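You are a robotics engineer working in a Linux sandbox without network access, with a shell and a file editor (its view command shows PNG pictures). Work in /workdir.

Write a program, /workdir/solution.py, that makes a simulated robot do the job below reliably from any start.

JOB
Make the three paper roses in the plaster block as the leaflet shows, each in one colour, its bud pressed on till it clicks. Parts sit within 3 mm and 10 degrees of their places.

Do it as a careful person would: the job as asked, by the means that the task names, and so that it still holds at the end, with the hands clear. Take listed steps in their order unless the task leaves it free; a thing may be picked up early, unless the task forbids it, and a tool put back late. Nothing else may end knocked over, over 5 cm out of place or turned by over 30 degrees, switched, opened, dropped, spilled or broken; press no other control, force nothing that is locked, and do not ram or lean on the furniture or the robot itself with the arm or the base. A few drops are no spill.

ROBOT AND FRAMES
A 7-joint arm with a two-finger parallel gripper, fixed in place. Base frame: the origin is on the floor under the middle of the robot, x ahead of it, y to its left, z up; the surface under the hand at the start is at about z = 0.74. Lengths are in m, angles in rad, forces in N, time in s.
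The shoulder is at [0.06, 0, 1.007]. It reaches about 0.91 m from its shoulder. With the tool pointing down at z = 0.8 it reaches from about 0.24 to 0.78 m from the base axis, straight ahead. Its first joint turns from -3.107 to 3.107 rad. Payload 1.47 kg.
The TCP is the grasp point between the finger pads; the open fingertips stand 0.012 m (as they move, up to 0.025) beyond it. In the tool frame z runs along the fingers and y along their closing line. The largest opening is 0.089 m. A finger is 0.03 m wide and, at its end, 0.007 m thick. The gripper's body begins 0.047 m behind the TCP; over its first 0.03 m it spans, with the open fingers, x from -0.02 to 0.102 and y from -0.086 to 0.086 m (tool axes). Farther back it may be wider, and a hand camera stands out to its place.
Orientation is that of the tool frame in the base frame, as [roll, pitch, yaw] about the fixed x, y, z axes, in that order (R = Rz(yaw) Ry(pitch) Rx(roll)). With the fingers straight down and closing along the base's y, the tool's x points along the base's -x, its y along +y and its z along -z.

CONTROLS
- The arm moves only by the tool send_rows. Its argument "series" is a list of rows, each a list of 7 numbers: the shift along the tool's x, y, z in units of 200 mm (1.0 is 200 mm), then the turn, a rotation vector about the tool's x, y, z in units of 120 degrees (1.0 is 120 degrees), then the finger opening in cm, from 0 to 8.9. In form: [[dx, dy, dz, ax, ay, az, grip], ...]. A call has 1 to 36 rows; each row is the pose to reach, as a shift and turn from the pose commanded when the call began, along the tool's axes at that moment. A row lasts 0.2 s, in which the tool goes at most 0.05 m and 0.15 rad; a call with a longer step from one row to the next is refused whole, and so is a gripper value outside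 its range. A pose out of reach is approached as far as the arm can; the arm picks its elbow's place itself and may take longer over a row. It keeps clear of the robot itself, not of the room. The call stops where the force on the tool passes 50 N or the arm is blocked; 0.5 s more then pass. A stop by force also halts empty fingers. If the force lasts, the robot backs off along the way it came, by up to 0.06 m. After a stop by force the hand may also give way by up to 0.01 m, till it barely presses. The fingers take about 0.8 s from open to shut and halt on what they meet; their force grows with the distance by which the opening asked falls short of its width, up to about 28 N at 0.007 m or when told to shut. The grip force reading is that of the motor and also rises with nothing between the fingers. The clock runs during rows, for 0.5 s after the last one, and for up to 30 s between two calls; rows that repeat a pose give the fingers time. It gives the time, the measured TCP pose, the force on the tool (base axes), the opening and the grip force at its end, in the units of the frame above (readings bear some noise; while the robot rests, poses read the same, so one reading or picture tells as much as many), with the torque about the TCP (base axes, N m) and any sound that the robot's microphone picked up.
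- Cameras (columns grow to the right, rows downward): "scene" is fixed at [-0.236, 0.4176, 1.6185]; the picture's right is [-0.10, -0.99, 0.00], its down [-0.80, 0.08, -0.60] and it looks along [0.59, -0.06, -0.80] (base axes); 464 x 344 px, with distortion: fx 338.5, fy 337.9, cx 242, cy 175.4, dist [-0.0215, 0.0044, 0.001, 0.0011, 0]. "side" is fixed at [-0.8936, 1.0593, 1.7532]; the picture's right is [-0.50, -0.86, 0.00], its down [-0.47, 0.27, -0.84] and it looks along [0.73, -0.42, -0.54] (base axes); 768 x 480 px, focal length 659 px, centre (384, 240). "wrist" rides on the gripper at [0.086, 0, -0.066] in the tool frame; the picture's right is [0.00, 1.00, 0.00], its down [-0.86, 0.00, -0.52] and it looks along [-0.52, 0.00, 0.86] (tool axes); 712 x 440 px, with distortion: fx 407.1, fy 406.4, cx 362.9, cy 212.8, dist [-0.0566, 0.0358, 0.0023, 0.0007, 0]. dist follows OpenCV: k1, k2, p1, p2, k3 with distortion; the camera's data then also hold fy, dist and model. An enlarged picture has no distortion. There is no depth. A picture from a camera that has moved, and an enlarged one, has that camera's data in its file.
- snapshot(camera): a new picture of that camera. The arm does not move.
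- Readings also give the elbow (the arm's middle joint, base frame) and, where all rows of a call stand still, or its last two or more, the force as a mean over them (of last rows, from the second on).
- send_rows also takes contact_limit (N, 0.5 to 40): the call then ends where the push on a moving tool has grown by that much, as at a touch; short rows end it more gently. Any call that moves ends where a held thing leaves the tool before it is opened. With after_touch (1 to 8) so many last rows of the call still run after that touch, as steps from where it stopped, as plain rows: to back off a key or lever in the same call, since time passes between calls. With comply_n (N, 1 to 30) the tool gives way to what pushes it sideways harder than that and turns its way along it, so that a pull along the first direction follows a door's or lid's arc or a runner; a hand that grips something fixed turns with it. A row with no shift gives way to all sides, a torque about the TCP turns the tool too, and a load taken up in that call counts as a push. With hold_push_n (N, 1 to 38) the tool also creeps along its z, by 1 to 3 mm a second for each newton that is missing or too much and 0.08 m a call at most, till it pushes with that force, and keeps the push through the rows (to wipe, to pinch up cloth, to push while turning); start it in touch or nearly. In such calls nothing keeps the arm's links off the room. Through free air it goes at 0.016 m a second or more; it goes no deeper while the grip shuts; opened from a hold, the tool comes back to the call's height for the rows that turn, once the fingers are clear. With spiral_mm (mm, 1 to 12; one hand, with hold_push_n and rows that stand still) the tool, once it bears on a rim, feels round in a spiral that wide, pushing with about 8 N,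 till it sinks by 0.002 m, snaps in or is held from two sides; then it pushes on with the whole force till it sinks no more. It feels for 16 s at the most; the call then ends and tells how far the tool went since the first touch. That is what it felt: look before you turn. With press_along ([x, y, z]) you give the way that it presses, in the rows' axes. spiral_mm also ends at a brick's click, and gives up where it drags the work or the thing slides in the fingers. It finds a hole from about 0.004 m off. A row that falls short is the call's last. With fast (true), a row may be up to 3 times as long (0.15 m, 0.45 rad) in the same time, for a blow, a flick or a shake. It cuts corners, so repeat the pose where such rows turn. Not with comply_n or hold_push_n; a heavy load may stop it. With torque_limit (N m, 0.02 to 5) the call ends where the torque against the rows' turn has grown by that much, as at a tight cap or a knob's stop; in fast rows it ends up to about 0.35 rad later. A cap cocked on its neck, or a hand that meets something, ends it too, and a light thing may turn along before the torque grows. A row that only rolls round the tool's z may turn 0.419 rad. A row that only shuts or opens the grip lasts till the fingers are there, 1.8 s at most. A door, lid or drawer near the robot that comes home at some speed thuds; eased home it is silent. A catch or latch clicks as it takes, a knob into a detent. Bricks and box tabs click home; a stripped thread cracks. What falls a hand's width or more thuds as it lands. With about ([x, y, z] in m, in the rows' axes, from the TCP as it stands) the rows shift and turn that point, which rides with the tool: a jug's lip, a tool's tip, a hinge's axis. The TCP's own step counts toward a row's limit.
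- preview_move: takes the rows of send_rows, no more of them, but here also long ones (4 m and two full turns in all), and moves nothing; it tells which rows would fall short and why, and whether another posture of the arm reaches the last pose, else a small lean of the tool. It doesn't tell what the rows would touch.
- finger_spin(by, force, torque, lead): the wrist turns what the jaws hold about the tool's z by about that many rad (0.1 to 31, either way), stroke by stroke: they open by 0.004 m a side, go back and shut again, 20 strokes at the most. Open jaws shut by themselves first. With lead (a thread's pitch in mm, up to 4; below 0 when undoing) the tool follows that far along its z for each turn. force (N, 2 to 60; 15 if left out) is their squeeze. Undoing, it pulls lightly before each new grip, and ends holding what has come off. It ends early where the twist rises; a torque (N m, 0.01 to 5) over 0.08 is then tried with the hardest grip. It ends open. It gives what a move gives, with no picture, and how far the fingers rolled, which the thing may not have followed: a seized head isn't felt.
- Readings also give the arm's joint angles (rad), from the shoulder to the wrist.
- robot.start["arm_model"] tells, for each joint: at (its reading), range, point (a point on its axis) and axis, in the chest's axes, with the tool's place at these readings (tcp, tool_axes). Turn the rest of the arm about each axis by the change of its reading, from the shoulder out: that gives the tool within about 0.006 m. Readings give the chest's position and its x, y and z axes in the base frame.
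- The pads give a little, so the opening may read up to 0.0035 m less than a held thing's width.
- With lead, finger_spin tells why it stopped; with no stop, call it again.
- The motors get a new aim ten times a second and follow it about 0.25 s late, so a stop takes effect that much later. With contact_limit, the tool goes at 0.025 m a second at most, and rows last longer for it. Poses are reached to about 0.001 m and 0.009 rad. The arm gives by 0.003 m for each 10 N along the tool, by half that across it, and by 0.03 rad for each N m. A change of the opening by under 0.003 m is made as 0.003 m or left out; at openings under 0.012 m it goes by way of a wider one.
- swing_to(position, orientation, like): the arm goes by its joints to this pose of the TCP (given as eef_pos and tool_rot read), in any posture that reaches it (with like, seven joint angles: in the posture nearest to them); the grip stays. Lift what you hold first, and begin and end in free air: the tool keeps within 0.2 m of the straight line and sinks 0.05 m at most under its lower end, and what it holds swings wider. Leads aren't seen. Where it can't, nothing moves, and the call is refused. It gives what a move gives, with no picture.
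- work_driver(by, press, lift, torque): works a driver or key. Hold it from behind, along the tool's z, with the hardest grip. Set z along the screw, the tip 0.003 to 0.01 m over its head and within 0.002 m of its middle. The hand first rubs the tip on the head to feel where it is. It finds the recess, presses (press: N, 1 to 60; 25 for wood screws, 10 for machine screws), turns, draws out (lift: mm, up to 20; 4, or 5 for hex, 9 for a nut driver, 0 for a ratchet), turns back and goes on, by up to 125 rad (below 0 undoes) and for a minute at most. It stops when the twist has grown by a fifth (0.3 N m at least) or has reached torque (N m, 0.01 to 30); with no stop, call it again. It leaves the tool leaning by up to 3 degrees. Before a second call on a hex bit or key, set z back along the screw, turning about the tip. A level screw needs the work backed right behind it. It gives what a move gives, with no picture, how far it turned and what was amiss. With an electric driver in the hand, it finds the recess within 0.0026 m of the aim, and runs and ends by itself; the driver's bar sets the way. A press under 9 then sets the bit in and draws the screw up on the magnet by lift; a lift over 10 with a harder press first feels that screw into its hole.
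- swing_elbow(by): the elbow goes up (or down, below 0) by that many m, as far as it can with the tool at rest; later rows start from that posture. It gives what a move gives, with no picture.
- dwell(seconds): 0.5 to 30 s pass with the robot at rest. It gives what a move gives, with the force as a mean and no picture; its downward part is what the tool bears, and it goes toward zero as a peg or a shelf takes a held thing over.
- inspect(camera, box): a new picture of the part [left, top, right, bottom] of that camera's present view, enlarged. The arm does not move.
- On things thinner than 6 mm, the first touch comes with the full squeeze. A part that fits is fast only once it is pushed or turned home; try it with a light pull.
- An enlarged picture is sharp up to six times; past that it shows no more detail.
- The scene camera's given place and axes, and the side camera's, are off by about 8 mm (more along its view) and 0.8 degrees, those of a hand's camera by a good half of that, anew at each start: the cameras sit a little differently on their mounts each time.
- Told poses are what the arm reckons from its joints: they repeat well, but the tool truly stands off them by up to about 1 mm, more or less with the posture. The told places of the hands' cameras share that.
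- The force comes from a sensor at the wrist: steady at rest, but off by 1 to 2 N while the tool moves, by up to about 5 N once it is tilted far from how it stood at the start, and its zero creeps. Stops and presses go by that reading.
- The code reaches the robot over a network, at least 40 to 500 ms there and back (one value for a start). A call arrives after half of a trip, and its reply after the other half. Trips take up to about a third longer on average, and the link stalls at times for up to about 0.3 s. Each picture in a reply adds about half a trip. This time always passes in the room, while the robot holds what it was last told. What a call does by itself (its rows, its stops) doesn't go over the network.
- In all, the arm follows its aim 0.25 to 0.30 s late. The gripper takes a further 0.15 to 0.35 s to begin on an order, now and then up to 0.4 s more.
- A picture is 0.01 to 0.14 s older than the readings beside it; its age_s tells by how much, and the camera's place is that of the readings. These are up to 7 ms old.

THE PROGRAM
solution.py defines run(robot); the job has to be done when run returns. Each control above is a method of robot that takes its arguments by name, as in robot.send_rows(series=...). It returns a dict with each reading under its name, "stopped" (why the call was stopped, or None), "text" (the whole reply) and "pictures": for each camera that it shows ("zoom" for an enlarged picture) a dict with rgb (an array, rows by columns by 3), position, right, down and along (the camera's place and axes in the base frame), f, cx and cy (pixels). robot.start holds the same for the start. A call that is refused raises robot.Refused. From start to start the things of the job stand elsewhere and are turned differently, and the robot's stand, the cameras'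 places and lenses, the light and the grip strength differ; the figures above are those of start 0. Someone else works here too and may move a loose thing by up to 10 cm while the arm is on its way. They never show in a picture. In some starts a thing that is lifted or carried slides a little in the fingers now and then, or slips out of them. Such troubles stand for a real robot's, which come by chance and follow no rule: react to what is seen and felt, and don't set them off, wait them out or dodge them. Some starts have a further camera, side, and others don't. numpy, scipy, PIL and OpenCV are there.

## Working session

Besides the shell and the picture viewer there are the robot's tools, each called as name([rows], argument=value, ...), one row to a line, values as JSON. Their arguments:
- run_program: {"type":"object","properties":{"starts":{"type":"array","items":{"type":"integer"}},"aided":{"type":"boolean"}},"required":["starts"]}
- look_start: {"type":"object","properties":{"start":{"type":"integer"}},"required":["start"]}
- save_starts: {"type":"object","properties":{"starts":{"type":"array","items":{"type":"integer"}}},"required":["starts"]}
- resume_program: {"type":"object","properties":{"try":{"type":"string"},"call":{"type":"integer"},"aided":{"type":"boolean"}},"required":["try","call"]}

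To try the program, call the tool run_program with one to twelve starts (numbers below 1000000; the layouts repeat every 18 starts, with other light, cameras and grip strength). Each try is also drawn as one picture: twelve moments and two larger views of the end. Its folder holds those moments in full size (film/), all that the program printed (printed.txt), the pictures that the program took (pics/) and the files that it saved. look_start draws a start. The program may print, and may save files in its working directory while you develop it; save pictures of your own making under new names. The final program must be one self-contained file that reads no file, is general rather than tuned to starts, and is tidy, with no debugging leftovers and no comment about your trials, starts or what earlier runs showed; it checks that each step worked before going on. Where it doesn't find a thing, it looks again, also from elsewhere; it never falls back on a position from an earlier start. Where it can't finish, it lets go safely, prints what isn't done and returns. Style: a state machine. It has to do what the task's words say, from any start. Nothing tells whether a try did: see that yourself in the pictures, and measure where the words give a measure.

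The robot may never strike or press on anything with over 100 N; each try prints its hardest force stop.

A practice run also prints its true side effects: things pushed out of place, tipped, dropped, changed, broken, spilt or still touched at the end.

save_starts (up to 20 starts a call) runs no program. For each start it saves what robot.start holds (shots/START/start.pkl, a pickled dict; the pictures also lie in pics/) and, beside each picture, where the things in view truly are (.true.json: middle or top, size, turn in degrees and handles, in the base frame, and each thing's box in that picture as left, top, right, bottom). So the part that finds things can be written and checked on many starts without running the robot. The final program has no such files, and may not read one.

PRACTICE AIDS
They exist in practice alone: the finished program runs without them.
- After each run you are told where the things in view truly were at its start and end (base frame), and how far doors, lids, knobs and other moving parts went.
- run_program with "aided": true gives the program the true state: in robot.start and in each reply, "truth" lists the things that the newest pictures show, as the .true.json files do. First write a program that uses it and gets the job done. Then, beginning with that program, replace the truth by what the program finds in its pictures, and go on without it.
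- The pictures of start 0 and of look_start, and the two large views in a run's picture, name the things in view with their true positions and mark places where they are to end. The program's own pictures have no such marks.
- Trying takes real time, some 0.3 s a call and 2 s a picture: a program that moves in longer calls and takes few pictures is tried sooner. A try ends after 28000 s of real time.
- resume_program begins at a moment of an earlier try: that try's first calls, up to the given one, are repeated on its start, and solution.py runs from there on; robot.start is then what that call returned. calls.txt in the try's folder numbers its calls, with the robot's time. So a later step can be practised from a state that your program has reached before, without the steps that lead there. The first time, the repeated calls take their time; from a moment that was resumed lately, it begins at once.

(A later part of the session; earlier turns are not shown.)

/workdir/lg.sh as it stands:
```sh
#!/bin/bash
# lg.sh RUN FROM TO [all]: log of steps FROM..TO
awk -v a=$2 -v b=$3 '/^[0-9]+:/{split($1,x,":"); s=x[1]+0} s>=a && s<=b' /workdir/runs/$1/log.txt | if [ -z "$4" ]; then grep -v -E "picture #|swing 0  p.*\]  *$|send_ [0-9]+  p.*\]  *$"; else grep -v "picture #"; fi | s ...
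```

```bash
cd /workdir && cat src/i_job.py
```

```text
# ---------------------------------------------------------------- the job

Step = namedtuple("Step", "shape colour rose")
LAYERS = (CALYX, LARGE, MEDIUM, SMALL, BUD)
ROSES = {RED: "red", CREAM: "cream", PINK: "pink"}
STEPS = [Step(shape, GREEN if shape in (STEM, CALYX) else colour, rose)
         for shape in (STEM, *LAYERS, None) for rose, colour in enumerate(ROSES)]
SPOT_RADIUS = {STEM: 6, CALYX: 17.5, LARGE: 26, MEDIUM: 19.5, SMALL: 13, BUD: 8}
TABLE = 740.0
HOLE_DEPTH = 35.0
TRIES = 12
REPAIRS = 8
HOVER = 20.0
SEARCH = [0 * Z] * 2 + [radius * heading(side * DEG) for radius, first in ((1, 0), (1.8, 30))
                        for side in first + np.array([0, 180, 60, 240, 120, 300])]


class Job:
    """The state machine. Each state is a method that returns the next one.

    The steps fit one part each; the last three, which have no shape, check a finished rose.
    """

    def __init__(self, robot):
        self.arm = Arm(robot)
        self.eye = Eye(self.arm)
        self.bench = self.pilot = None
        self.steps = list(STEPS)
        self.setbacks, self.repairs, self.misses, self.tried, self.searched = 0, 0, 0, [], []
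        self.part = self.views = self.held = self.placing = self.touched = self.trouble = None

    def run(self):
        state = self.survey
        while state:
            try:
                state = state()
            except Exception as trouble:
                self.trouble = trouble
                self.setbacks += 1
                state = self.recover if self.setbacks <= TRIES else self.give_up

    @property
    def step(self):
        return self.steps[0]

    @property
    def rose(self):
        return self.bench.roses[self.step.rose]

    # ------------------------------------------------------------ states

    def survey(self):
        """Pictures of the whole bench from an arc round the robot, another one after each setback."""
        arm, kin = self.arm, self.arm.kin
        radius, shift = ((530, 0), (560, 6), (500, 3))[self.setbacks % 3]
        poses = [self.eye.facing([*kin.shoulder[:2], TABLE] + radius * heading(side),
                                 hand_axes(side + 90 * DEG, 23 * DEG), 450, (0, -62))
                 for side in (np.arange(-78, 105, 13) - shift) * DEG]
        if self.pilot:
            self.pilot.travel(poses[0])
        else:
            arm.move(Pose([*arm.aim.p[:2], max(arm.aim.p[2], TABLE + 350)], arm.aim.R))
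            if not any(arm.swing(poses[0], joints) for joints in kin.postures(poses[0])):
                raise Setback("the arm does not reach the place to look from")
        self.views = []
        for pose in poses:
            arm.move(pose, rest=1)
            self.views.append(self.eye.wide())
        if not self.pilot:
            return self.calibrate
        self.bench.follow_block(self.views)
        self.bench.follow_stems(self.views)
        self.bench.update(self.views)
        return self.begin

    def calibrate(self):
        """Finds the block, and with its holes the true mount of the camera."""
        self.eye.palette = Palette(self.views)
        block = find_block(self.views, TABLE + BLOCK_SIZE[2])
        if block is None:
            raise Setback("the block is not to be seen")
        bench = Bench(block)
        bench.update(self.views)
        pilot, out, views = Pilot(self.arm, self.eye, bench), self.arm.kin.azimuth(block.p), []
        for side, pitch, distance in ((90, 31, 300), (90, 0, 170), (45, 0, 230), (0, 10, 200), (-45, 0, 230),
                                      (-90, 0, 170), (-90, 31, 300)):
            pose = self.eye.facing(block.p, hand_axes(out + side * DEG, pitch * DEG), distance)
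            if pilot.roomy(bench.obstacles(), pose, pilot.MARGIN):
                pilot.travel(pose)
                views.append(self.eye.wide())
        for view in self.views:
            view.forget()
        block = calibrate(self.eye, self.views + views, block)
        if block is None:
            raise Setback("the block's holes are not to be seen")
        if block.R[:, 0] @ heading(out + 90 * DEG) > 0:
            block = block * Pose(0 * Z, turn(Z * np.pi))
        for view in self.views:
            view.forget()
        self.bench = Bench(block)
        self.bench.update(self.views)
        self.pilot = Pilot(self.arm, self.eye, self.bench)
        return self.begin

    def begin(self):
        """Takes up the present step."""
        if not self.steps:
            return self.finish
        if self.rose and self.rose[-1].shape is self.step.shape:
            return self.verify
        if self.needs_twist():
            return self.twist
        return self.locate if self.step.shape else self.review

    def advance(self):
        self.steps.pop(0)
        self.setbacks, self.misses, self.tried, self.searched, self.touched = 0, 0, [], [], None
        return self.begin

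    def locate(self):
        """Looks closely at the likely spots till the step's part is among them, at last at its seat."""
        shape, colour, _ = self.step
        for spot in self.candidates():
            self.views = self.pilot.look_at(spot.middle, *((78, 14 * DEG) if spot.standing else (shape.field, 0)))
            self.bench.blank(self.views, spot.middle[2])
            pose = self.views and self.identify(spot)
            if pose:
                self.bench.forget(spot, pose(shape.skin))
                self.part = Part(shape, colour, self.bench.settled(shape, pose))
                return self.grasp
            self.searched.append(spot.middle)
        if self.setbacks % 2 == 0:
            raise Setback("the part is not to be seen")
        self.assume_seated()
        return self.begin

    def grasp(self):
        """Takes the part, if possible with a grasp that also lets it be fitted."""
        arm, pilot, (shape, colour, pose) = self.arm, self.pilot, self.part
        grasp, opening = self.choose_grasp()
        if grasp is None:
            return self.drag
        tool = pose * grasp.pose
        self.tried.append(tool)
        arm.set_grip(opening)
        pilot.travel(tool.shifted(-45 * tool.axis), self.part)
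        view = self.eye.close(pose(SPIKE.middle if shape is STEM else shape.middle), 45)
        self.bench.blank([view], pose(shape.middle)[2])
        found = fit(shape, colour, [view], pose, CLOSE, Prior(pose, np.eye(3), [2, 2, 1, 0.03, 0.03, 0.05]))
        if found.support < 0.45:
            raise Setback("the part is no longer where it was")
        tool = tool.shifted(found.pose(grasp.pose.p) - tool.p)
        pilot.slide(tool.shifted(-25 * tool.axis), 20)
        if not arm.feel(tool, 3, 4) and arm.aim.distance(tool) > 2:
            self.tried += [tool] * 2
            raise Setback("the fingers met something on the way to the part")
        arm.pinch(grasp.width)
        if not arm.pinches or arm.opening > max(grasp.size, grasp.width) + 3:
            raise Setback("the fingers did not close on the part")
        self.carry(arm.pose.inverse() * found.pose)
        pilot.lift(shape is STEM and pose.tilt < 30 * DEG, self.part)
        if not grasp.family:
            return self.set_down
        self.measure_held()
        return self.align

    def drag(self):
        """Draws a part that no grasp can get at into the open, with the shut fingertips pressed lightly on it."""
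        arm, pilot = self.arm, self.pilot
        obstacles = np.r_[self.bench.obstacles(self.part), self.bench.clutter(self.views, self.part, False)]
        tool, shift = dragging(pilot, obstacles, self.part, self.tried)
        self.tried.append(tool)
        arm.set_grip(0)
        pilot.travel(tool.shifted(22 * Z - 45 * tool.axis), self.part)
        pilot.slide(tool.shifted(22 * Z), 15)
        if not arm.feel(tool.shifted(-4 * Z), 1.5, 2.5):
            arm.feel(arm.aim.shifted(-1.3 * Z), 0.7, 7)
        arm.feel(arm.aim.shifted(shift), 4, 10)
        pilot.slide(arm.aim.shifted(15 * Z - 25 * tool.axis), 10)
        raise Setback("the part lay out of the fingers' reach")

    def align(self):
        """Measures the target from beside its place and the held part over it, in the attitude for fitting."""
        shape = self.step.shape
        for self.placing in [] if self.needs_twist() else self.placings(self.held, self.arm.opening):
            peeks = self.pilot.peeks(self.over(0) * self.held.inverse(), self.mouth(), 7)
            if len(peeks) == 2:
                break
        else:
            return self.set_down
        views = [self.pilot.picture(pose, self.mouth() - (0 if shape is STEM else 15) * Z, 38) for pose in peeks]
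        if shape is STEM:
            self.measure_block(views)
        elif not self.measure_rose(views):
            return self.go_back
        self.adjust_placing()
        self.bring(self.over(HOVER))
        view = self.measure_held()
        if shape is not STEM:
            self.measure_spike(views + [view.behind([view.tool(self.pilot.load)])])
        self.adjust_placing()
        return self.insert

    def insert(self):
        """Lowers the part into or onto its place. Where it meets a rim, the next try goes beside."""
        arm, shape, pose = self.arm, self.step.shape, self.placing.pose
        aside = SEARCH[self.misses % len(SEARCH)] * (0.9 if shape is BUD else 1.3)
        over = self.over(3).shifted(aside)
        self.bring(over, 0.35 if shape is BUD else 0.5)
        arm.clicked = False
        arm.feel(arm.aim.shifted(-9 * Z), 1, 3 if shape is STEM else 5)
        self.check_held()
        sunk = over.p[2] - (arm.pose * self.held).p[2]
        if sunk < 7:
            self.misses += 1
            self.touched = self.mouth()[2] + 3 - sunk if abs(sunk - 3) < 2.5 else None
            self.pilot.slide(arm.aim.shifted(HOVER * Z), 6)
            if self.misses % 5 == 0:
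                raise Setback("the part does not go into its place")
            return self.align
        arm.feel(Pose([*self.hole()[:2], pose.p[2]], pose.R) * self.held.inverse(), 2, 5)
        self.check_held()
        if (arm.pose * self.held).p[2] - pose.p[2] > 4:
            raise Setback("the part sticks on its way down")
        return self.release

    def release(self):
        """Lets the part settle on its seat and draws the hand off."""
        self.shift_rose((self.hole() - self.rose[-1].pose.p) * [1, 1, 0] if self.rose else 0 * Z)
        self.rose.append(self.part._replace(pose=Pose(self.seats()[0].p, self.placing.pose.R)))
        self.let_go(Z)
        return self.press if self.step.shape is BUD else self.verify

    def verify(self):
        """Looks whether the part sits where it should; one that sits wrongly is taken again."""
        shape, colour, pose = self.rose[-1]
        point = pose((STEM.height - 15) * Z if shape is STEM else shape.middle)
        peeks = self.pilot.peeks(self.arm.aim.shifted(-30 * Z), point, 10) if self.arm.aim.distance(pose) < 220 else []
        self.views = [self.pilot.picture(tool, point, 40) for tool in peeks]
        found = self.views and seek(shape, colour, self.views, pose, [3, 3, 3, 0.1, 0.1, 0.3])
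        if not (found and self.seated(found)):
            self.views = self.pilot.look_at(pose(shape.middle), shape.radius + 25, 14 * DEG * (shape is STEM))
            around = pose(shape.middle) + lattice(4, (-32, 32), (-32, 32), (-12, 36))
            found = self.views and (recognise_standing(self.views, pose.p) if shape is STEM else
                                    recognise(shape, colour, self.views, around))
        if found and self.seated(found):
            self.rose[-1] = Part(shape, colour, self.seats()[0])
            top = COLLAR * Z if shape is STEM else shape.middle
            self.shift_rose((found.pose(top) - pose(top)) * [1, 1, 0])
            return self.press if shape is BUD else self.advance
        self.rose.pop()
        if not found or found.support < 0.5 or len(self.tried) > TRIES:
            raise Setback("the part is not on its place")
        self.part = Part(shape, colour, found.pose.shifted(np.clip(pose.p[2] - found.pose.p[2], 0, 3) * Z))
        return self.grasp

    def press(self):
        """Pushes the bud with the shut fingertips till it clicks, steering against the arm's sideways give."""
        arm, pose = self.arm, self.rose[-1].pose
        arm.set_grip(0)
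        top = self.go_over(pose(BUD.height * Z), arm.kin.azimuth(pose.p))
        if arm.feel(top.shifted(-4 * Z), 1, 3) or arm.aim.p[2] > top.p[2] + 7:
            raise Setback("the bud is not on its spike")
        touch, rest, way = arm.pose, arm.force[2], [arm.aim]
        while not arm.clicked and arm.force[2] - rest < 33 and len(way) < 18:
            arm.feel(arm.aim.shifted(0.7 * (touch.p - arm.pose.p) * [1, 1, 0] - 2 * Z), 0.7, 36)
            way.append(arm.aim)
        arm.follow([(pose, 2) for pose in way[::-1]] + [(way[0].shifted(3 * Z), 1.5), (way[0].shifted(40 * Z), 15)])
        if not arm.clicked:
            raise Setback("the bud does not click")
        return self.advance

    def review(self):
        """Measures how a finished rose stands in its hole."""
        shape, colour, pose = self.rose[2]
        views = self.pilot.look_at(pose(shape.middle), 42)
        found = views and seek(shape, colour, views, pose, [3, 3, 1, 0.02, 0.02, 0.05], self.rose[3:])
        if not found or found.support < 0.4:
            raise Setback("the rose is not as it was left")
        self.shift_rose(1.25 * (found.pose(shape.height * Z) - self.hole()) * [1, 1, 0]
                        - (self.rose[-1].pose.p - self.hole()) * [1, 1, 0])
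        upright = np.linalg.norm((self.rose[-1].pose.p - self.hole())[:2]) < 1.5
        return self.advance if upright or len(self.tried) > 3 else self.straighten

    def straighten(self):
        """Brings a leaning rose upright by nearly shutting the fingers round its bud."""
        arm, bud = self.arm, self.rose[-1].pose
        by = (self.hole() - bud.p) * [1, 1, 0]
        arm.set_grip(36)
        top = self.go_over(bud(BUD.height * Z) + by, np.arctan2(by[0], -by[1]))
        self.tried.append(top)
        if not arm.feel(top.shifted(-7.5 * Z), 1.5, 3):
            raise Setback("the fingers met something beside the bud")
        arm.set_grip(16.5)
        arm.set_grip(30)
        self.pilot.slide(top.shifted(40 * Z), 12)
        self.shift_rose(by)
        return self.review

    def twist(self):
        """Turns back a rose that has been knocked round, by the tip of its spike or by its bud."""
        arm, (shape, _, pose), angle = self.arm, self.rose[-1], self.twist_angle()
        width, point = (15, pose(BUD.height * Z)) if shape is BUD else (4, self.rose[0].pose(STEM.height * Z))
        self.repairs += 1
        arm.set_grip(width + 9)
        top = self.go_over(point, arm.kin.azimuth(point) - angle / 2)
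        arm.feel(top.shifted(-8 * Z), 1.5, 3)
        arm.pinch(width)
        self.pilot.slide(Pose(arm.aim.p, turn(Z * angle) @ arm.aim.R))
        self.let_go(Z)
        return self.survey

    def go_back(self):
        """Lays the part down and takes up the step of the rose's top part again, which has been knocked."""
        shape, colour, _ = self.rose[-1]
        self.repairs += 1
        self.set_down()
        self.steps.insert(0, Step(shape, colour, self.step.rose))
        return self.survey

    def set_down(self):
        """Lays the part on a free place, to be taken anew; opens wide, since a lost one may be caught in the hand."""
        arm, (shape, colour, _), held = self.arm, self.step, self.held
        if not arm.pinches:
            self.held = None
        way = resting_way(self.pilot, shape, held)
        if way is None:
            raise Setback("there is no place to lay the part down")
        self.pilot.travel(way.tool.shifted(40 * Z))
        arm.feel(way.tool.shifted(-2 * Z), 2, 2.5)
        middle = (arm.pose * held)(shape.middle)
        self.let_go(Z)
        arm.set_grip(OPEN)
        self.bench.spots.append(Spot(colour, middle, SPOT_RADIUS[shape], False))
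        self.searched = []
        if len(self.tried) > TRIES:
            raise Setback("no grasp lets the part be fitted")
        return self.survey if self.setbacks else self.begin

    def recover(self):
        """Gets the hand clear. A part that is still held well is tried again; else the bench is mapped anew."""
        arm = self.arm
        if not self.pilot:
            return self.survey
        if not self.held:
            self.let_go(-arm.aim.axis)
            return self.survey
        offset = (arm.pose * self.held).p - self.mouth()
        arm.move(arm.aim.shifted(np.clip(35 - offset[2], 1, 80) * Z), 10, rest=1)
        if not arm.pinches and np.linalg.norm(offset[:2]) < 30:
            self.assume_seated()
        if not arm.pinches and self.step.shape is STEM:
            self.let_go(Z)
            return self.survey
        if isinstance(self.trouble, Slip) or not arm.pinches or self.setbacks % 3 == 0:
            return self.set_down
        self.measure_held()
        return self.align

    def finish(self):
        print("The three roses are made.")

    def give_up(self):
        """Lays down what the hand holds, draws it off and tells what is left."""
        if self.held:
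            with suppress(Exception):
                self.set_down()
        with suppress(Exception):
            self.let_go(Z)
        left = [f"{shape.name if shape else 'check'} of the {list(ROSES.values())[rose]} rose"
                for shape, _, rose in self.steps]
        print(f"Stopped because {self.trouble}. Not done: {', '.join(left)}.")

    # ------------------------------------------------------------ what the states share

    def candidates(self):
        """The spots that may be the step's part, the likeliest and least searched first."""
        shape, colour, _ = self.step

        def doubt(spot):
            size = 0 if spot.standing else abs(np.log(spot.radius / SPOT_RADIUS[shape])) + 0.5 * (shape is STEM)
            looks = sum(np.linalg.norm(spot.middle - old) < 20 for old in self.searched)
            return size + 0.4 * looks + max(0.0, -self.bench.on_mat(spot.middle) - 100) / 300

        spots = [spot for spot in self.bench.spots if spot.colour == colour and spot.standing <= (shape is STEM)]
        return [spot for spot in sorted(spots, key=doubt) if doubt(spot) < 1 + 0.5 * self.setbacks][:4]

    def identify(self, spot):
        """The pose of the step's part if the views show it at or near a spot."""
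        shape, colour, _ = self.step
        mosaic, table = local_mosaic(self.views, spot.middle, shape.field, 1.0), self.bench.table
        if shape is STEM:
            fits = find_standing_stems(mosaic, table) or [recognise_lying(self.views, *find_green_line(mosaic, table)[1:])]
            found = min(fits, key=lambda found: np.linalg.norm(found.pose(STEM.middle) - spot.middle))
            return found.pose if min(found.support, found.detail) > 0.5 else None
        height = 110 if self.bench.off_block(spot.middle) < 40 else 32
        middles = [*spot.middle[:2], table] + lattice(4, (-32, 32), (-32, 32), (4, height))
        found = recognise(shape, colour, self.views, middles)
        return found.pose if found.support > 0.55 and colour_share(shape, colour, self.views, found.pose) > 0.6 else None

    def hole(self):
        return self.bench.block(HOLES[self.step.rose] * X)

    def seats(self):
        """The poses, all alike, that the step's part is to end in."""
        shape, block = self.step.shape, self.bench.block
        if shape is STEM:
            return [Pose(self.hole() - HOLE_DEPTH * Z, block.R)]
        level = LAYERS.index(shape)
        spins = np.arange(0, 360, 15) if shape is BUD else np.arange(0, 360, 60) + 30 * (level % 2)
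        return [Pose(self.rose[0].pose((COLLAR + level * Bowl.HUB) * Z), block.R @ turn(Z * spin * DEG))
                for spin in spins]

    def assume_seated(self):
        """Puts the step's part on its seat in the map, where it will be checked next."""
        shape, colour, _ = self.step
        self.rose[:] = [part for part in self.rose if part.shape is not shape] + [Part(shape, colour, self.seats()[0])]

    def seated(self, found):
        """Whether a fit shows the step's part on its seat."""
        seat = min(self.seats(), key=found.pose.angle)
        if self.step.shape is BUD:
            return (found.support > 0.6 and abs(found.pose.axis[2]) > 0.97
                    and np.linalg.norm(found.pose(BUD.middle) - seat(BUD.middle)) < 8)
        return (found.support > 0.5 and found.pose.angle(seat) < (8.5 if self.setbacks else 6) * DEG
                and found.pose.p[2] - seat.p[2] < 2.5 and found.pose.distance(seat) < 7)

    def twist_angle(self):
        return wrap(self.bench.block.spin - self.rose[0].pose.spin)

    def needs_twist(self):
        """Whether the rose stands turned and can be turned back; the small ring keeps the fingers from the spike."""
        return (bool(self.rose) and self.rose[-1].shape is not SMALL and self.repairs < REPAIRS
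                and abs(self.twist_angle()) > 6 * DEG)

    def mouth(self):
        """Where the part first meets its place: at the hole's rim or the spike's tip."""
        return self.hole() if self.step.shape is STEM else self.rose[0].pose(STEM.height * Z)

    def over(self, height):
        """The part's pose for fitting, so far over the mouth."""
        return Pose(self.mouth() + height * Z, self.placing.pose.R)

    def choose_grasp(self):
        """The best grasp for taking and fitting, with the opening to come with; None if there is none left.

        If need be, it is one that only moves the part, or one that nudges loose parts.
        """
        shape, _, pose = self.part
        known, fitting = self.bench.obstacles(self.part), {(): 12}
        for loose, makeshift in itertools.product((True, False), (False,) if shape is STEM else (False, True)):
            obstacles = np.r_[known, self.bench.clutter(self.views, self.part, loose)]
            best = np.inf, None, None
            for cost, grasp, opening in picks(self.bench, obstacles, self.part,
                                              makeshift_grasps(shape) if makeshift else GRASPS[shape]):
                tool = pose * grasp.pose
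                repeats = sum(tool.distance(old) < 30 and tool.angle(old) < 25 * DEG for old in self.tried)
                cost += 4 * repeats
                if repeats < 4 and cost + fitting.get(grasp.family, 0) < best[0] and all(
                        self.pilot.reaches(known, tool.shifted(by)) for by in (0 * Z, -45 * tool.axis, 55 * Z)):
                    if grasp.family not in fitting:
                        ways = self.placings(grasp.pose.inverse(), grasp.width)
                        fitting[grasp.family] = min([way.cost for way in ways] + [12])
                    best = min(best, (cost + fitting[grasp.family], grasp, opening), key=lambda entry: entry[0])
            if best[1]:
                break
        return best[1:]

    def placings(self, held, width):
        """The ways to fit the part; a stem that is held from the side may first be stood in turned wrongly."""
        obstacles, seats = self.bench.obstacles(), self.seats()
        ways = placings(self.pilot, obstacles, seats, held, width)
        if self.step.shape is STEM and self.part.pose.tilt > 30 * DEG:
            seats = [seats[0] * Pose(0 * Z, turn(Z * spin * DEG)) for spin in range(15, 360, 15)]
            ways += [way._replace(cost=way.cost + 3) for way in placings(self.pilot, obstacles, seats, held, width)]
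        return ways

    def adjust_placing(self):
        """Keeps to the chosen way of fitting, with the latest measures."""
        tool, ways = self.placing.tool, self.placings(self.held, self.arm.opening)
        self.placing = min(ways, key=lambda way: way.tool.angle(tool), default=None)
        if self.placing is None or self.placing.tool.angle(tool) > 25 * DEG:
            raise Setback("the part has shifted in the fingers")

    def carry(self, held):
        self.held = held
        self.pilot.load = held and held(self.step.shape.skin)

    def let_go(self, away):
        """Opens the fingers a little, if they hold something, and draws the hand off."""
        if self.arm.pinches:
            self.arm.set_grip(self.arm.opening + RELEASE + 2)
        self.carry(None)
        clear = self.arm.aim.shifted(20 * away)
        self.arm.follow([(clear, 7), (clear.shifted(30 * Z), 15)], rest=1)

    def go_over(self, point, side):
        """Goes over a point, fingers down and closing about across a heading; gives the pose with the tips at it."""
        obstacles = self.bench.obstacles()
        for change in np.array([0, 180, 25, -155, -25, 155, 50, -130, -50, 130, 90, -90]) * DEG:
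            tool = Pose(point + finger_reach(self.arm.opening) * Z, hand_axes(side + change))
            if self.pilot.roomy(obstacles, tool.shifted(14 * Z), 6):
                self.pilot.travel(tool.shifted(14 * Z))
                return tool
        raise Setback("the bud can't be reached from above")

    def check_held(self):
        if not self.arm.pinches:
            raise Slip("the part has slipped out")

    def measure_held(self):
        """Fits the part as it sits in the fingers; gives the picture."""
        shape = self.step.shape
        self.check_held()
        pose = self.arm.pose * self.held
        view = self.eye.close(pose(shape.middle), max(shape.radius + 8, 28))
        found = recognise_held(shape, view, pose, self.arm.opening)
        if found.support < 0.5:
            raise Slip("the part is not in the fingers as it should be")
        self.carry(view.tool.inverse() * found.pose)
        return view

    def measure_block(self, views):
        block = self.bench.block
        found = fit(BLOCK, None, views, block, CLOSE, Prior(block, np.eye(3), [2, 2, 0.7, 1e-4, 1e-4, 0.005]))
        if found.detail < 0.4:
            raise Setback("the hole is not where it was")
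        self.bench.move_block(found.pose)

    def measure_rose(self, views):
        """Finds the rose by its top part. False if that has to be seen to first."""
        shape, colour, pose = self.rose[-1]
        found = seek(shape, colour, views, pose, [3, 3, 1, 0.03, 0.03, 0.1])
        if self.repairs < REPAIRS and (found.support < 0.5 or found.pose.angle(pose) > 7 * DEG):
            return False
        if found.support < 0.4:
            raise Setback("the rose is not as it was left")
        point = COLLAR * Z if shape is STEM else 0 * Z
        self.shift_rose(found.pose(point) - pose(point))
        return True

    def measure_spike(self, views):
        """Finds the spike's tip; once the part has touched it, its height is known."""
        if self.touched:
            self.shift_rose((self.touched - self.mouth()[2]) * Z)
        spread = [1.2, 1.2, 0.2 if self.touched else 0.7, 0.005, 0.005, 1e-3]
        found = seek(SPIKE, None, views, self.rose[0].pose, spread, self.rose[1:])
        if found.support > 0.5:
            self.shift_rose(found.pose(STEM.height * Z) - self.mouth())

    def shift_rose(self, by):
        self.rose[:] = [part._replace(pose=part.pose.shifted(by)) for part in self.rose]

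    def bring(self, pose, tolerance=3.0):
        """Brings the held part over to a pose; where the joints stick short of it, comes from the other side."""
        goal, aim = pose * self.held.inverse(), self.arm.aim
        level = max(aim.p[2], goal.p[2])
        self.pilot.follow([(Pose([*aim.p[:2], level], aim.R), 10), (Pose([*goal.p[:2], level], goal.R), 20),
                           (goal, 12)])
        for _ in range(4):
            miss = (pose.p - (self.arm.pose * self.held).p) * [1, 1, 0]
            if np.linalg.norm(miss) < tolerance:
                break
            self.pilot.follow([(goal.shifted(3 * unit(miss)), 3)] * 2 + [(goal, 1.5)])


def run(robot):
    Job(robot).run()
```

```bash
cd /workdir && ./lg.sh 033_start42 5 5 | head -70
```

```text
5:locate calyx 2 call 321 t 530 real 856
 323 swing 0 p [ 512.6 -137.3 912.3] w 62.3/0 F [-0.2 -0.4 0.4] q [-0.67 0.47 0.01 1.74 0.74 1.61 -2.43] want [-0.66 0.48 0. 1.74 0.75 1.61 -2.43] [ 512.26 -137.37 911.82]
 recognise calyx #[105, 106] sup 0.82 det 0.81 n 151 [453.91 -18.39 799.24] tilt 179.7 spin -74.9 
5:grasp calyx 2 call 326 t 536 real 866
 choose_grasp (1.4s) None
5:drag calyx 2 call 326 t 536 real 868
 328 swing 0 p [ 409.1 -118.6 922.4] w 0.0/18 F [-0.4 -0.4 0.3] q [-0.63 0.17 -0.11 2.12 0.66 1.59 -1.36] want [-0.7 0.17 -0.04 2.12 0.65 1.58 -1.36] [ 408.69 -118.73 922.53]
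 329 swing 0 p [ 414.2 -103.8 934.4] w 0.0/18 F [-0.2 -0.6 0.5] q [-0.55 0.11 -0.15 2.14 0.65 1.56 -0.14] want [-0.62 0.11 -0.08 2.14 0.65 1.56 -0.13] [ 414.58 -103.33 933.85]
 330 swing 0 p [419.5 -89.1 945.9] w 0.0/17 F [-0.3 -0.6 0.7] q [-0.48 0.05 -0.17 2.16 0.65 1.53 1.09] want [-0.57 0.05 -0.08 2.16 0.64 1.53 1.09] [419.21 -88.7 945.36]
 331 swing 0 p [423.3 -74.5 955.5] w 0.0/18 F [-0.2 -0.6 0.4] q [-0.44 -0.01 -0.15 2.19 0.63 1.5 2.32] want [-0.59 -0.01 -0. 2.19 0.63 1.49 2.32] [423.28 -73.85 955.15]
 334 send_ 18 {'contact_limit': 2.5} p [447.7 -42.5 819.5] w 0.0/18 F [-0.5 -0.2 1.4] STOP 18 
 335 send_ 2 {'contact_limit': 7} p [447.7 -42.5 819.4] w 0.0/18 F [-0.9 0. 3.3] 
 336 send_ 18 {'contact_limit': 10} p [ 420.6 -107. 818.4] w 0.0/18 F [-0.2 -0.2 0.7] 
SETBACK 5:drag calyx call 337: the part lay out of the fingers' reach
5:recover calyx 2 call 337 t 569 real 909
5:survey calyx 2 call 338 t 571 real 911
 339 swing 0 p [ 406.5 -278.9 939. ] w 0.0/18 F [-0.2 -0.4 0.5] q [-0.78 0.26 -0.19 1.86 0.56 1.52 1.16] want [-0.8 0.25 -0.17 1.87 0.55 1.51 1.17] [ 406.44 -278.12 938.84]
 340 swing 0 p [ 338.7 -409.2 988.9] w 0.0/18 F [-0.1 -0.1 0.1] q [-1.06 0.31 -0.17 1.63 0.52 1.57 0.16] want [-1.09 0.31 -0.13 1.63 0.5 1.57 0.17] [ 339.33 -408.51 988.02]
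 341 swing 0 p [ 225.1 -509.7 1041.2] w 0.0/18 F [ 0.1 -0.3 0.1] q [-1.36 0.36 -0.12 1.4 0.47 1.62 -0.82] want [-1.39 0.36 -0.09 1.39 0.45 1.62 -0.82] [ 224.72 -509.87 1041.97]
 342 swing 0 p [ 74.3 -566. 1099.2] w 0.0/18 F [-0.1 -0.3 0.1] q [-1.67 0.4 -0.06 1.17 0.42 1.67 -1.81] want [-1.72 0.41 -0. 1.16 0.39 1.67 -1.8 ] [ 74.71 -566.48 1099.49]
 stems turned [0, 1, 0]
 spots [(4, 458, -58, 6, ''), (5, 606, 152, 23, ''), (5, 594, -268, 14, ''), (5, 410, 234, 12, ''), (5, 424, -320, 8, ''), (6, 544, 292, 26, ''), (6, 364, -252, 21, ''), (6, 482, -328, 14, ''), (6, 356, 256, 10, ''), (6,
5:locate calyx 2 call 372 t 614 real 985
 373 swing 0 p [ 197.7 525.6 1011.6] w 0.0/18 F [-0.6 0.1 0.2] q [ 0.74 0.62 0.76 1.19 -0.15 1.73 -0.45] want [ 0.72 0.63 0.79 1.19 -0.17 1.73 -0.45] [ 198.24 525.76 1011.46]
 374 swing 0 p [345.4 421.4 947.8] w 0.0/18 F [-0.1 -0.1 0.3] q [ 0.67 0.66 0.47 1.22 -0.2 1.83 0.61] want [ 0.64 0.67 0.51 1.22 -0.22 1.83 0.62] [345.62 421.64 947.93]
 375 swing 0 p [446.6 274.2 914.6] w 0.0/17 F [-0.3 0.2 0. ] q [ 0.57 0.7 0.21 1.24 -0.27 1.94 1.67] want [ 0.56 0.71 0.24 1.24 -0.28 1.94 1.68] [446.83 274.42 914.82]
 376 swing 0 p [492.5 110.2 912.2] w 0.0/18 F [-1. 0.1 0.1] q [ 0.45 0.75 -0.01 1.27 -0.35 2.04 2.75] want [ 0.45 0.75 -0. 1.27 -0.36 2.04 2.75] [492.53 110.49 911.82]
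 recognise calyx #[122, 123] sup 0.83 det 0.81 n 148 [452.56 -19.73 799.11] tilt 179.8 spin -40.0 
5:grasp calyx 2 call 379 t 634 real 1010
 choose_grasp (1.3s) None
5:drag calyx 2 call 379 t 634 real 1011
 382 swing 0 p [521.9 -38.9 946.2] w 0.0/18 F [-0.6 -0.1 0.3] q [ 0.02 0.61 -0.07 1.28 -0.08 1.94 1.39] want [ 0.03 0.61 -0.08 1.28 -0.07 1.94 1.39] [522.34 -38.4 946.22]
 383 swing 0 p [458.8 -56.9 955.4] w 0.0/18 F [-0.1 -0.5 0.5] q [-0.3 0.21 -0.05 1.83 0.33 1.65 0.34] want [-0.31 0.22 -0.04 1.83 0.33 1.65 0.35] [459.09 -56.93 955.14]
 384 swing 0 p [410. -73.7 955.5] w 0.0/18 F [-0.1 -0.2 0.4] q [-0.63 -0.17 -0.02 2.38 0.73 1.36 -0.7 ] want [-0.64 -0.17 -0.01 2.38 0.73 1.36 -0.7 ] [410.44 -73.68 955.15]
 387 send_ 18 {'contact_limit': 2.5} p [442.2 -42.9 819.5] w 0.0/18 F [ 0. -0.4 1. ] STOP 18 
 388 send_ 2 {'contact_limit': 7} p [442.2 -42.9 819.4] w 0.0/18 F [-0.4 0. 2.9] 
 389 send_ 18 {'contact_limit': 10} p [ 415.6 -108.1 818.4] w 0.0/18 F [-0.3 -0.3 0.3] 
SETBACK 5:drag calyx call 390: the part lay out of the fingers' reach
5:recover calyx 2 call 390 t 663 real 1047
5:survey calyx 2 call 391 t 665 real 1049
 392 swing 0 p [ 96. -505. 1099.3] w 0.0/18 F [ 0.1 -0.4 0.1] q [-1.64 0.17 -0.05 1.49 0.4 1.6 -1.86] want [-1.69 0.17 -0. 1.49 0.39 1.6 -1.86] [ 94.97 -505.66 1099.49]
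 fit block #[130, 131, 129, 132] sup 0.70 det 0.47 n 500 [495.04 -35.76 789.68] tilt 0.0 spin -27.6 moved [-0.17 0.09 0.04] 0.0deg
 fit block #[131, 132, 130, 133] sup 0.42 det 0.09 n 314 [683.51 53.2 789.64] tilt 0.0 spin -92.1 moved [ 3.51 -2.8 0. ] 0.1deg
 stems turned [-1, 1, 0]
 spots [(5, 606, 152, 22, ''), (5, 592, -272, 19, ''), (5, 410, 234, 12, ''), (5, 424, -320, 7, ''), (6, 546, 292, 26, ''), (6, 364, -250, 22, ''), (6, 482, -328, 13, ''), (6, 354, 252, 9, ''), (6, 188, -624, 8, ''), (6,
5:locate calyx 2 call 422 t 701 real 1116
 423 swing 0 p [399. 254.1 978.7] w 0.0/18 F [-0.7 -0.6 0.6] q [-0.19 0.26 0.64 1.8 0.34 1.61 -2.07] want [-0.18 0.27 0.64 1.79 0.33 1.62 -2.06] [398.21 255.88 978.58]
 424 swing 0 p [ 386.9 -140.2 956.2] w 0.0/18 F [-0.3 -0.6 0.5] q [-0.91 0.13 0.06 2.09 0.64 1.7 -2.52] want [-0.84 0.13 -0. 2.09 0.64 1.7 -2.53] [ 387.82 -139.73 956.16]
 recognise calyx #[139, 140] sup 0.81 det 0.81 n 162 [453.2 -21.16 799.35] tilt 179.5 spin 166.8 
5:grasp calyx 2 call 428 t 717 real 1137
 choose_grasp (1.3s) None
5:drag calyx 2 call 428 t 717 real 1138
 430 swing 0 p [ 486.6 -126. 937.4] w 0.0/18 F [-0.3 -0.6 0.5] q [-0.69 0.22 0.02 2.01 0.78 1.46 -1.15] want [-0.71 0.22 0.04 2.01 0.78 1.46 -1.14] [ 486.58 -126. 937.13]
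 431 swing 0 p [ 467. -107.5 953.8] w 0.0/18 F [-0.2 -0.3 0.3] q [-0.63 -0. -0.03 2.23 0.84 1.32 0.15] want [-0.67 -0. 0.01 2.23 0.83 1.32 0.15] [ 467.27 -107.51 953.91]
 432 swing 0 p [441.7 -91.6 960.4] w 0.0/18 F [-0.1 -0.3 0.1] q [-0.65 -0.23 0.01 2.45 0.9 1.18 1.45] want [-0.62 -0.23 -0.02 2.45 0.89 1.17 1.45] [441.7 -91.62 960.64]
 433 swing 0 p [411.3 -80.4 954.9] w 0.0/18 F [-0.3 -0.4 0.4] q [-0.62 -0.46 -0.01 2.67 0.94 1.03 2.75] want [-0.62 -0.46 -0.01 2.67 0.95 1.03 2.75] [411.5 -80.73 955.15]
 436 send_ 18 {'contact_limit': 2.5} p [450.9 -41.1 820.8] w 0.0/18 F [-0.4 -0.7 1. ] STOP 18 
 437 send_ 2 {'contact_limit': 7} p [450.9 -41. 820.7] w 0.0/18 F [-0.8 -0.1 3.1] 
 438 send_ 18 {'contact_limit': 10} p [ 424.2 -106.3 819.6] w 0.0/18 F [-0.2 -0.3 0.4] 
SETBACK 5:drag calyx call 439: the part lay out of the fingers' reach
5:recover calyx 2 call 439 t 748 real 1181
5:survey calyx 2 call 440 t 750 real 1184
 441 swing 0 p [ 406.9 -251. 957. ] w 0.0/17 F [-0.4 -0.5 0.1] q [-0.82 -0.1 -0.14 2.31 0.83 1.14 1.43] want [-0.89 -0.11 -0.08 2.31 0.83 1.14 1.43] [ 406.76 -250.38 957.07]
 442 swing 0 p [ 358.5 -369.9 1009.9] w 0.0/18 F [-0.1 -0.3 0.1] q [-0.9 0.03 -0.28 1.99 0.69 1.31 0.34] want [-1.09 0.02 -0.09 1.99 0.68 1.3 0.34] [ 358.68 -369.85 1009.81]
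 443 swing 0 p [ 264.1 -469.1 1056.1] w 0.0/18 F [-0.2 -0.2 0.2] q [-1.23 0.15 -0.18 1.66 0.55 1.47 -0.76] want [-1.26 0.15 -0.14 1.66 0.54 1.47 -0.75] [ 263.93 -468.69 1056. ]
 444 swing 0 p [ 127.6 -532.2 1099.5] w 0.0/18 F [-0.2 -0.3 0. ] q [-1.59 0.28 -0.04 1.34 0.4 1.63 -1.84] want [-1.62 0.28 -0. 1.34 0.39 1.63 -1.83] [ 127.63 -532.48 1099.49]
 stems turned [0, 1, 0]
 spots [(5, 592, -272, 19, ''), (5, 606, 142, 18, ''), (5, 410, 234, 11, ''), (5, 604, 168, 8, ''), (5, 422, -320, 8, ''), (6, 540, 294, 22, ''), (6, 364, -250, 21, ''), (6, 482, -326, 14, ''), (6, 354, 256, 9, ''), (6, 
5:locate calyx 2 call 474 t 791 real 1262
 475 swing 0 p [ 237.5 445.2 1009.5] w 0.0/17 F [-0.3 -0.3 -0.2] q [ 0.45 0.16 0.77 1.75 -0.04 1.41 -0.52] want [ 0.44 0.17 0.79 1.75 -0.05 1.41 -0.52] [ 237.17 444.92 1009.39]
```

```bash
cd /workdir && cat src/h_grasp.py
```

```text
# ---------------------------------------------------------------- choosing grasps

Grasp = namedtuple("Grasp", "pose size width cost family")
Placing = namedtuple("Placing", "pose tool cost")
RELEASE = 8.0
MAX_DROP = 8
WIDTHS = {CALYX: 52.7, LARGE: 52.5, MEDIUM: 40.7, SMALL: 28.0}


def grasp_at(tips, axes, size, width, cost, *family):
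    """A grasp in the part's frame, from the middle of the fingertips.

    The part gives from its size to the width. Grasps of one family differ only by the part's symmetry.
    """
    return Grasp(Pose(tips - finger_reach(width) * axes[:, 2], axes), size, width, cost, family)


def tips_round(point, axes, slant, depth):
    """The middle of slanting fingertips that take in a point and end only so far below it."""
    beyond = depth if slant == 0 else 0.65 * depth
    inset = min(15.0, (depth - beyond * np.cos(slant) + 1e-6) / max(abs(np.sin(slant)), 1e-9))
    return point + np.sign(slant) * (15 - inset) * axes[:, 0] + beyond * axes[:, 2]


def bowl_grasps(shape):
    """Across the rim, the calyx only by two of its points; or from the back, slanting so as to turn it over."""
    width = WIDTHS[shape]
    for side in range(30, 390, 60 if shape is CALYX else 15):
        cost = 0.3 * (side % 60 != 30)
        for pitch, depth in [(0, 4.5)] + [(pitch, 7) for pitch in (0, 15, -15, 30, -30, 45, -45, 60, -60)]:
            axes = hand_axes(side * DEG, pitch * DEG)
            yield grasp_at(shape.height * Z + depth * axes[:, 2], axes, 2 * shape.span, width,
                           cost + abs(pitch) / 15 + 7 - depth, side % 60, pitch, depth)
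        for pitch, awkwardness in ((-33, 2), (-22, 5), (58, 2), (45, 5)):
            axes = np.diag([1, -1, -1]) @ hand_axes(side * DEG, pitch * DEG)
            yield grasp_at(tips_round((shape.height - 5) * Z, axes, pitch * DEG, 3.8), axes, 2 * shape.span, width,
                           cost + awkwardness, pitch)


def stem_grasps():
    """From above by the spike, the leaves out of the camera's way; or from the side by collar, spike or foot.

    From the side, only a slanting grasp of the collar lets the camera see the hole; the others serve to move it.
    """
    for side, pitch in itertools.product((90, 70, 110, 50, 130, -90, -70, -110, -50, -130), (0, 15, -15, 30, 45)):
        yield grasp_at((COLLAR + 4 + 6.5 * abs(np.tan(pitch * DEG))) * Z, hand_axes(side * DEG, pitch * DEG), 20, 4,
                       abs(pitch) / 15 + abs(abs(side) - 90) / 60, side, pitch)
    holds = [(COLLAR - 1, 13, 5.5, pitch, 10) for pitch in (50, 70, 110, 130)]
    holds += [(height, width, depth, 90, 13 - depth) for height, width in ((98, 13), (115, 13), (125, 4), (20, 6))
              for depth in (4.5, 2.2)]
    for (height, width, depth, pitch, cost), side, sign in itertools.product(holds, range(0, 360, 15), (1, -1)):
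        axes = hand_axes(side * DEG, sign * pitch * DEG)
        yield grasp_at(tips_round(height * Z, axes, sign * (pitch - 90) * DEG, depth), axes, width + 2, width,
                       2 if sign * pitch == -50 else cost, side, sign * pitch, height)


def bud_grasps():
    """By its upper half, so that it can be fitted. Where it lies, its upper side counts as x."""
    for side in range(0, 360, 15):
        for pitch, beyond in ((90, 5), (90, 3), (78, 0), (45, 0), (30, -4), (15, -9), (0, -15)):
            axes = hand_axes(side * DEG, pitch * DEG)
            corner = beyond * heading(side * DEG) + (13 if pitch > 30 else 16) * Z
            yield grasp_at(corner + 15 * axes[:, 0], axes, 15.6, 15, (5 - beyond) / 4 if pitch > 45 else pitch / 15,
                           pitch, beyond)


def makeshift_grasps(shape):
    """Any way to get a ring or bud between the pads, if only by their corners. These serve just to move it."""
    lines = []
    for side in range(0, 360, 15):
        if shape is BUD and side % 90 != 45:
            skew = abs(wrap(side, 90)) * DEG
            width, length = (15, 27) if abs(wrap(side, 180)) < 45 else (27.5, 15.6)
            lines += [(height * Z, turn(Y * np.pi / 2) @ hand_axes(side * DEG), width + length * np.sin(skew), width,
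                       skew / (10 * DEG) + (width > 20)) for height in ((11, 17) if width < 20 else (13.5,))]
        elif shape is not BUD and (shape is not CALYX or side % 60):
            lines.append(((shape.height - 1) * Z, hand_axes(side * DEG), 2 * shape.span, WIDTHS[shape],
                          (side % 60 != 30) * (3 if shape is CALYX else 0.3)))
    for (point, axes, size, width, cost), pitch in itertools.product(lines, range(0, 360, 10)):
        axes = axes @ turn(Y * pitch * DEG)
        for inset, depth, risk in ((0, 5, 0), (7, 5, 1), (-7, 5, 1), (0, 2.5, 2), (11, 3.5, 3), (-11, 3.5, 3)):
            yield grasp_at(point + inset * axes[:, 0] + depth * axes[:, 2], axes, size, width, cost + risk)


GRASPS = {STEM: list(stem_grasps()), BUD: list(bud_grasps()), **{shape: list(bowl_grasps(shape)) for shape in WIDTHS}}


def picks(bench, obstacles, part, grasps):
    """The free ones of a part's grasps, each with its cost and the opening to come with, the best first."""
    def tightness(tool, back, opening):
        floor, gap = bench.gaps(obstacles, tool.shifted(-back * tool.axis), opening)
        return max(0.0, 4 - gap) + max(0.0, 1 - floor / 4) if floor > 0.2 and gap > 0.5 else np.inf

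    obstacles = obstacles[np.linalg.norm(obstacles[:, :3] - part.pose.p, axis=1) < 420]
    lying = part.shape in (STEM, BUD) and part.pose.tilt > 30 * DEG
    upward = Pose(0 * Z, turn(Z * np.arctan2(part.pose.R[2, 1], part.pose.R[2, 0]) * lying))
    found = []
    for grasp in grasps:
        grasp = grasp._replace(pose=upward * grasp.pose)
        tool = part.pose * grasp.pose
        slant = np.pi - tool.tilt
        shut = tightness(tool, 0, grasp.width) if slant < (65 if grasp.family else 82) * DEG else np.inf
        if shut < np.inf:
            cost, opening = min((max(shut, *(tightness(tool, back, opening) for back in (0, 20, 45))) + narrow, opening)
                                for narrow, opening in enumerate(grasp.size + np.array([12, 7])))
            if cost < np.inf:
                found.append((grasp.cost + cost + slant / (30 * DEG), grasp, opening))
    return sorted(found, key=lambda pick: pick[0])


def dragging(pilot, obstacles, part, tried):
    """The best way to draw a part into the open: the pose with the shut fingertips on it, and their shift."""
    def room(tool, shifts):
        return min(bench.clearance(obstacles, tool.shifted(shift), 0) for shift in shifts)

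    def gain(shift):
        gap = np.min(cdist([middle + shift], obstacles[:, :3]) - obstacles[:, 3], initial=60)
        return min(gap, bench.off_block(middle + shift)) - 0.1 * abs(bench.on_mat(middle + shift) + 60)

    bench, skin, middle, ways = pilot.bench, part.pose(part.shape.skin), part.pose(part.shape.middle), []
    points = (part.pose(np.outer((20, 60, 100), Z)) if part.shape is STEM else
              [middle, *middle + 0.5 * part.shape.radius * compass(6)][:1 if part.shape is BUD else 7])
    gains = [(gain(shift), shift) for shift in (*70 * compass(16), *35 * compass(16))]
    slants = [0 * Z] + [angle * DEG * axis for angle in (15, 30, 45, 60) for axis in (X, -X, Y, -Y)]
    for point, side, slant in itertools.product(points, range(0, 360, 15), slants):
        axes = hand_axes(side * DEG) @ turn(slant)
        top = np.max(skin[cdist(skin[:, :2], [point[:2]])[:, 0] < 6, 2], initial=point[2])
        lowest = axes @ [*-np.sign(np.round(axes[2, :2], 3)) * (15, 7), finger_reach(0)]
        tool = Pose([*point[:2], top] - lowest, axes)
        gap = room(tool, (0 * Z, 22 * Z, 22 * Z - 45 * tool.axis))
        if gap > 0.5:
            cost = (np.linalg.norm(slant) / DEG + 6 * max(0.0, 4 - gap)
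                    + 30 * sum(tool.angle(old) < 30 * DEG and tool.distance(old) < 20 for old in tried)
                    + 3 * np.linalg.norm(point - middle) * (part.shape is not STEM))
            ways += [(cost - 2 * gain, tool, shift) for gain, shift in gains]
    unreached = set()
    for _, tool, shift in sorted(ways, key=lambda way: way[0]):
        if tool not in unreached and room(tool, [*np.outer((0.1, 0.25, 0.5, 1), shift), shift + 40 * Z]) > 0.5:
            if all(pilot.reaches(obstacles, tool.shifted(by)) for by in (22 * Z - 45 * tool.axis, 0 * Z, shift)):
                return tool, shift
            unreached.add(tool)
    raise Setback("the fingers can't get at the part")


def strain(joints):
    """A cost for postures near the ends of the joints' ranges or near a straight wrist."""
    excess = [1.3 - joints[3], joints[3] - 2.6, 0.5 - abs(joints[5]), joints[5] - 2.3, abs(joints[6]) - 2.3]
    return abs(joints[4]) / 2 + 4 * np.maximum(excess, 0).sum()


def placings(pilot, obstacles, targets, held, width):
    """The ways to bring a held part to one of its target poses, or so far over it that the fingers fit."""
    kin, found = pilot.kin, []
    for target in targets:
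        drop, lack = 0, np.inf
        while lack > 0 and drop <= MAX_DROP:
            pose = target.shifted(drop * Z)
            tool = pose * held.inverse()
            lack = 2 - min(pilot.bench.clearance(obstacles, tool, opening) for opening in (width, width + RELEASE))
            drop += max(0.0, np.ceil(lack))
        postures = kin.postures(tool) if lack <= 0 else []
        if postures and kin.postures(tool.shifted(70 * Z)):
            joints = postures[0]
            room = pilot.bench.clearance(obstacles, tool.shifted(40 * Z), width)
            forearm = pilot.forearm_gap(obstacles, joints)
            if forearm > 10:
                found.append(Placing(pose, tool, drop / 2 + strain(joints) + max(0.0, 35 - min(room, forearm)) / 8))
    return sorted(found, key=lambda placing: placing.cost)


def resting_way(pilot, shape, held):
    """The best way to lay a held part on a free place: a bowl as upright as can be, others on their side."""
    bench, obstacles, found = pilot.bench, pilot.bench.obstacles(), []
    for rank, place in enumerate(bench.free_places(pilot.kin.shoulder, min(shape.radius, 30))):
        for side, pitch in itertools.product(range(0, 360, 30), (-42, -35, -25, -12, 0, 15, 30, 45, 57, 65, 72)):
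            axes = hand_axes(side * DEG, pitch * DEG) @ held.R
            pose = Pose(place - axes @ shape.middle, axes)
            pose = pose.shifted((place[2] - pose(shape.skin)[:, 2].min()) * Z)
            wrong = pose.tilt if isinstance(shape, Bowl) else abs(pose.tilt - np.pi / 2)
            awkward = max(0.0, pose.axis @ heading(pilot.kin.azimuth(place)) * {STEM: 1, BUD: -1}.get(shape, 0))
            found.append((rank + wrong / (3 * DEG) + 6 * awkward, pose))
    best = None
    for cost, pose in sorted(found, key=lambda entry: entry[0]):
        if best and cost >= best.cost:
            break
        for way in placings(pilot, obstacles, [pose], held, pilot.arm.opening):
            roomy = (bench.clearance(obstacles, way.tool.shifted(50 * Z), OPEN) > 5
                     and np.all(cdist(pose(shape.skin), obstacles[:, :3]) > obstacles[:, 3]))
            if roomy and (best is None or cost + way.cost < best.cost):
                best = way._replace(cost=cost + way.cost)
    return best
```

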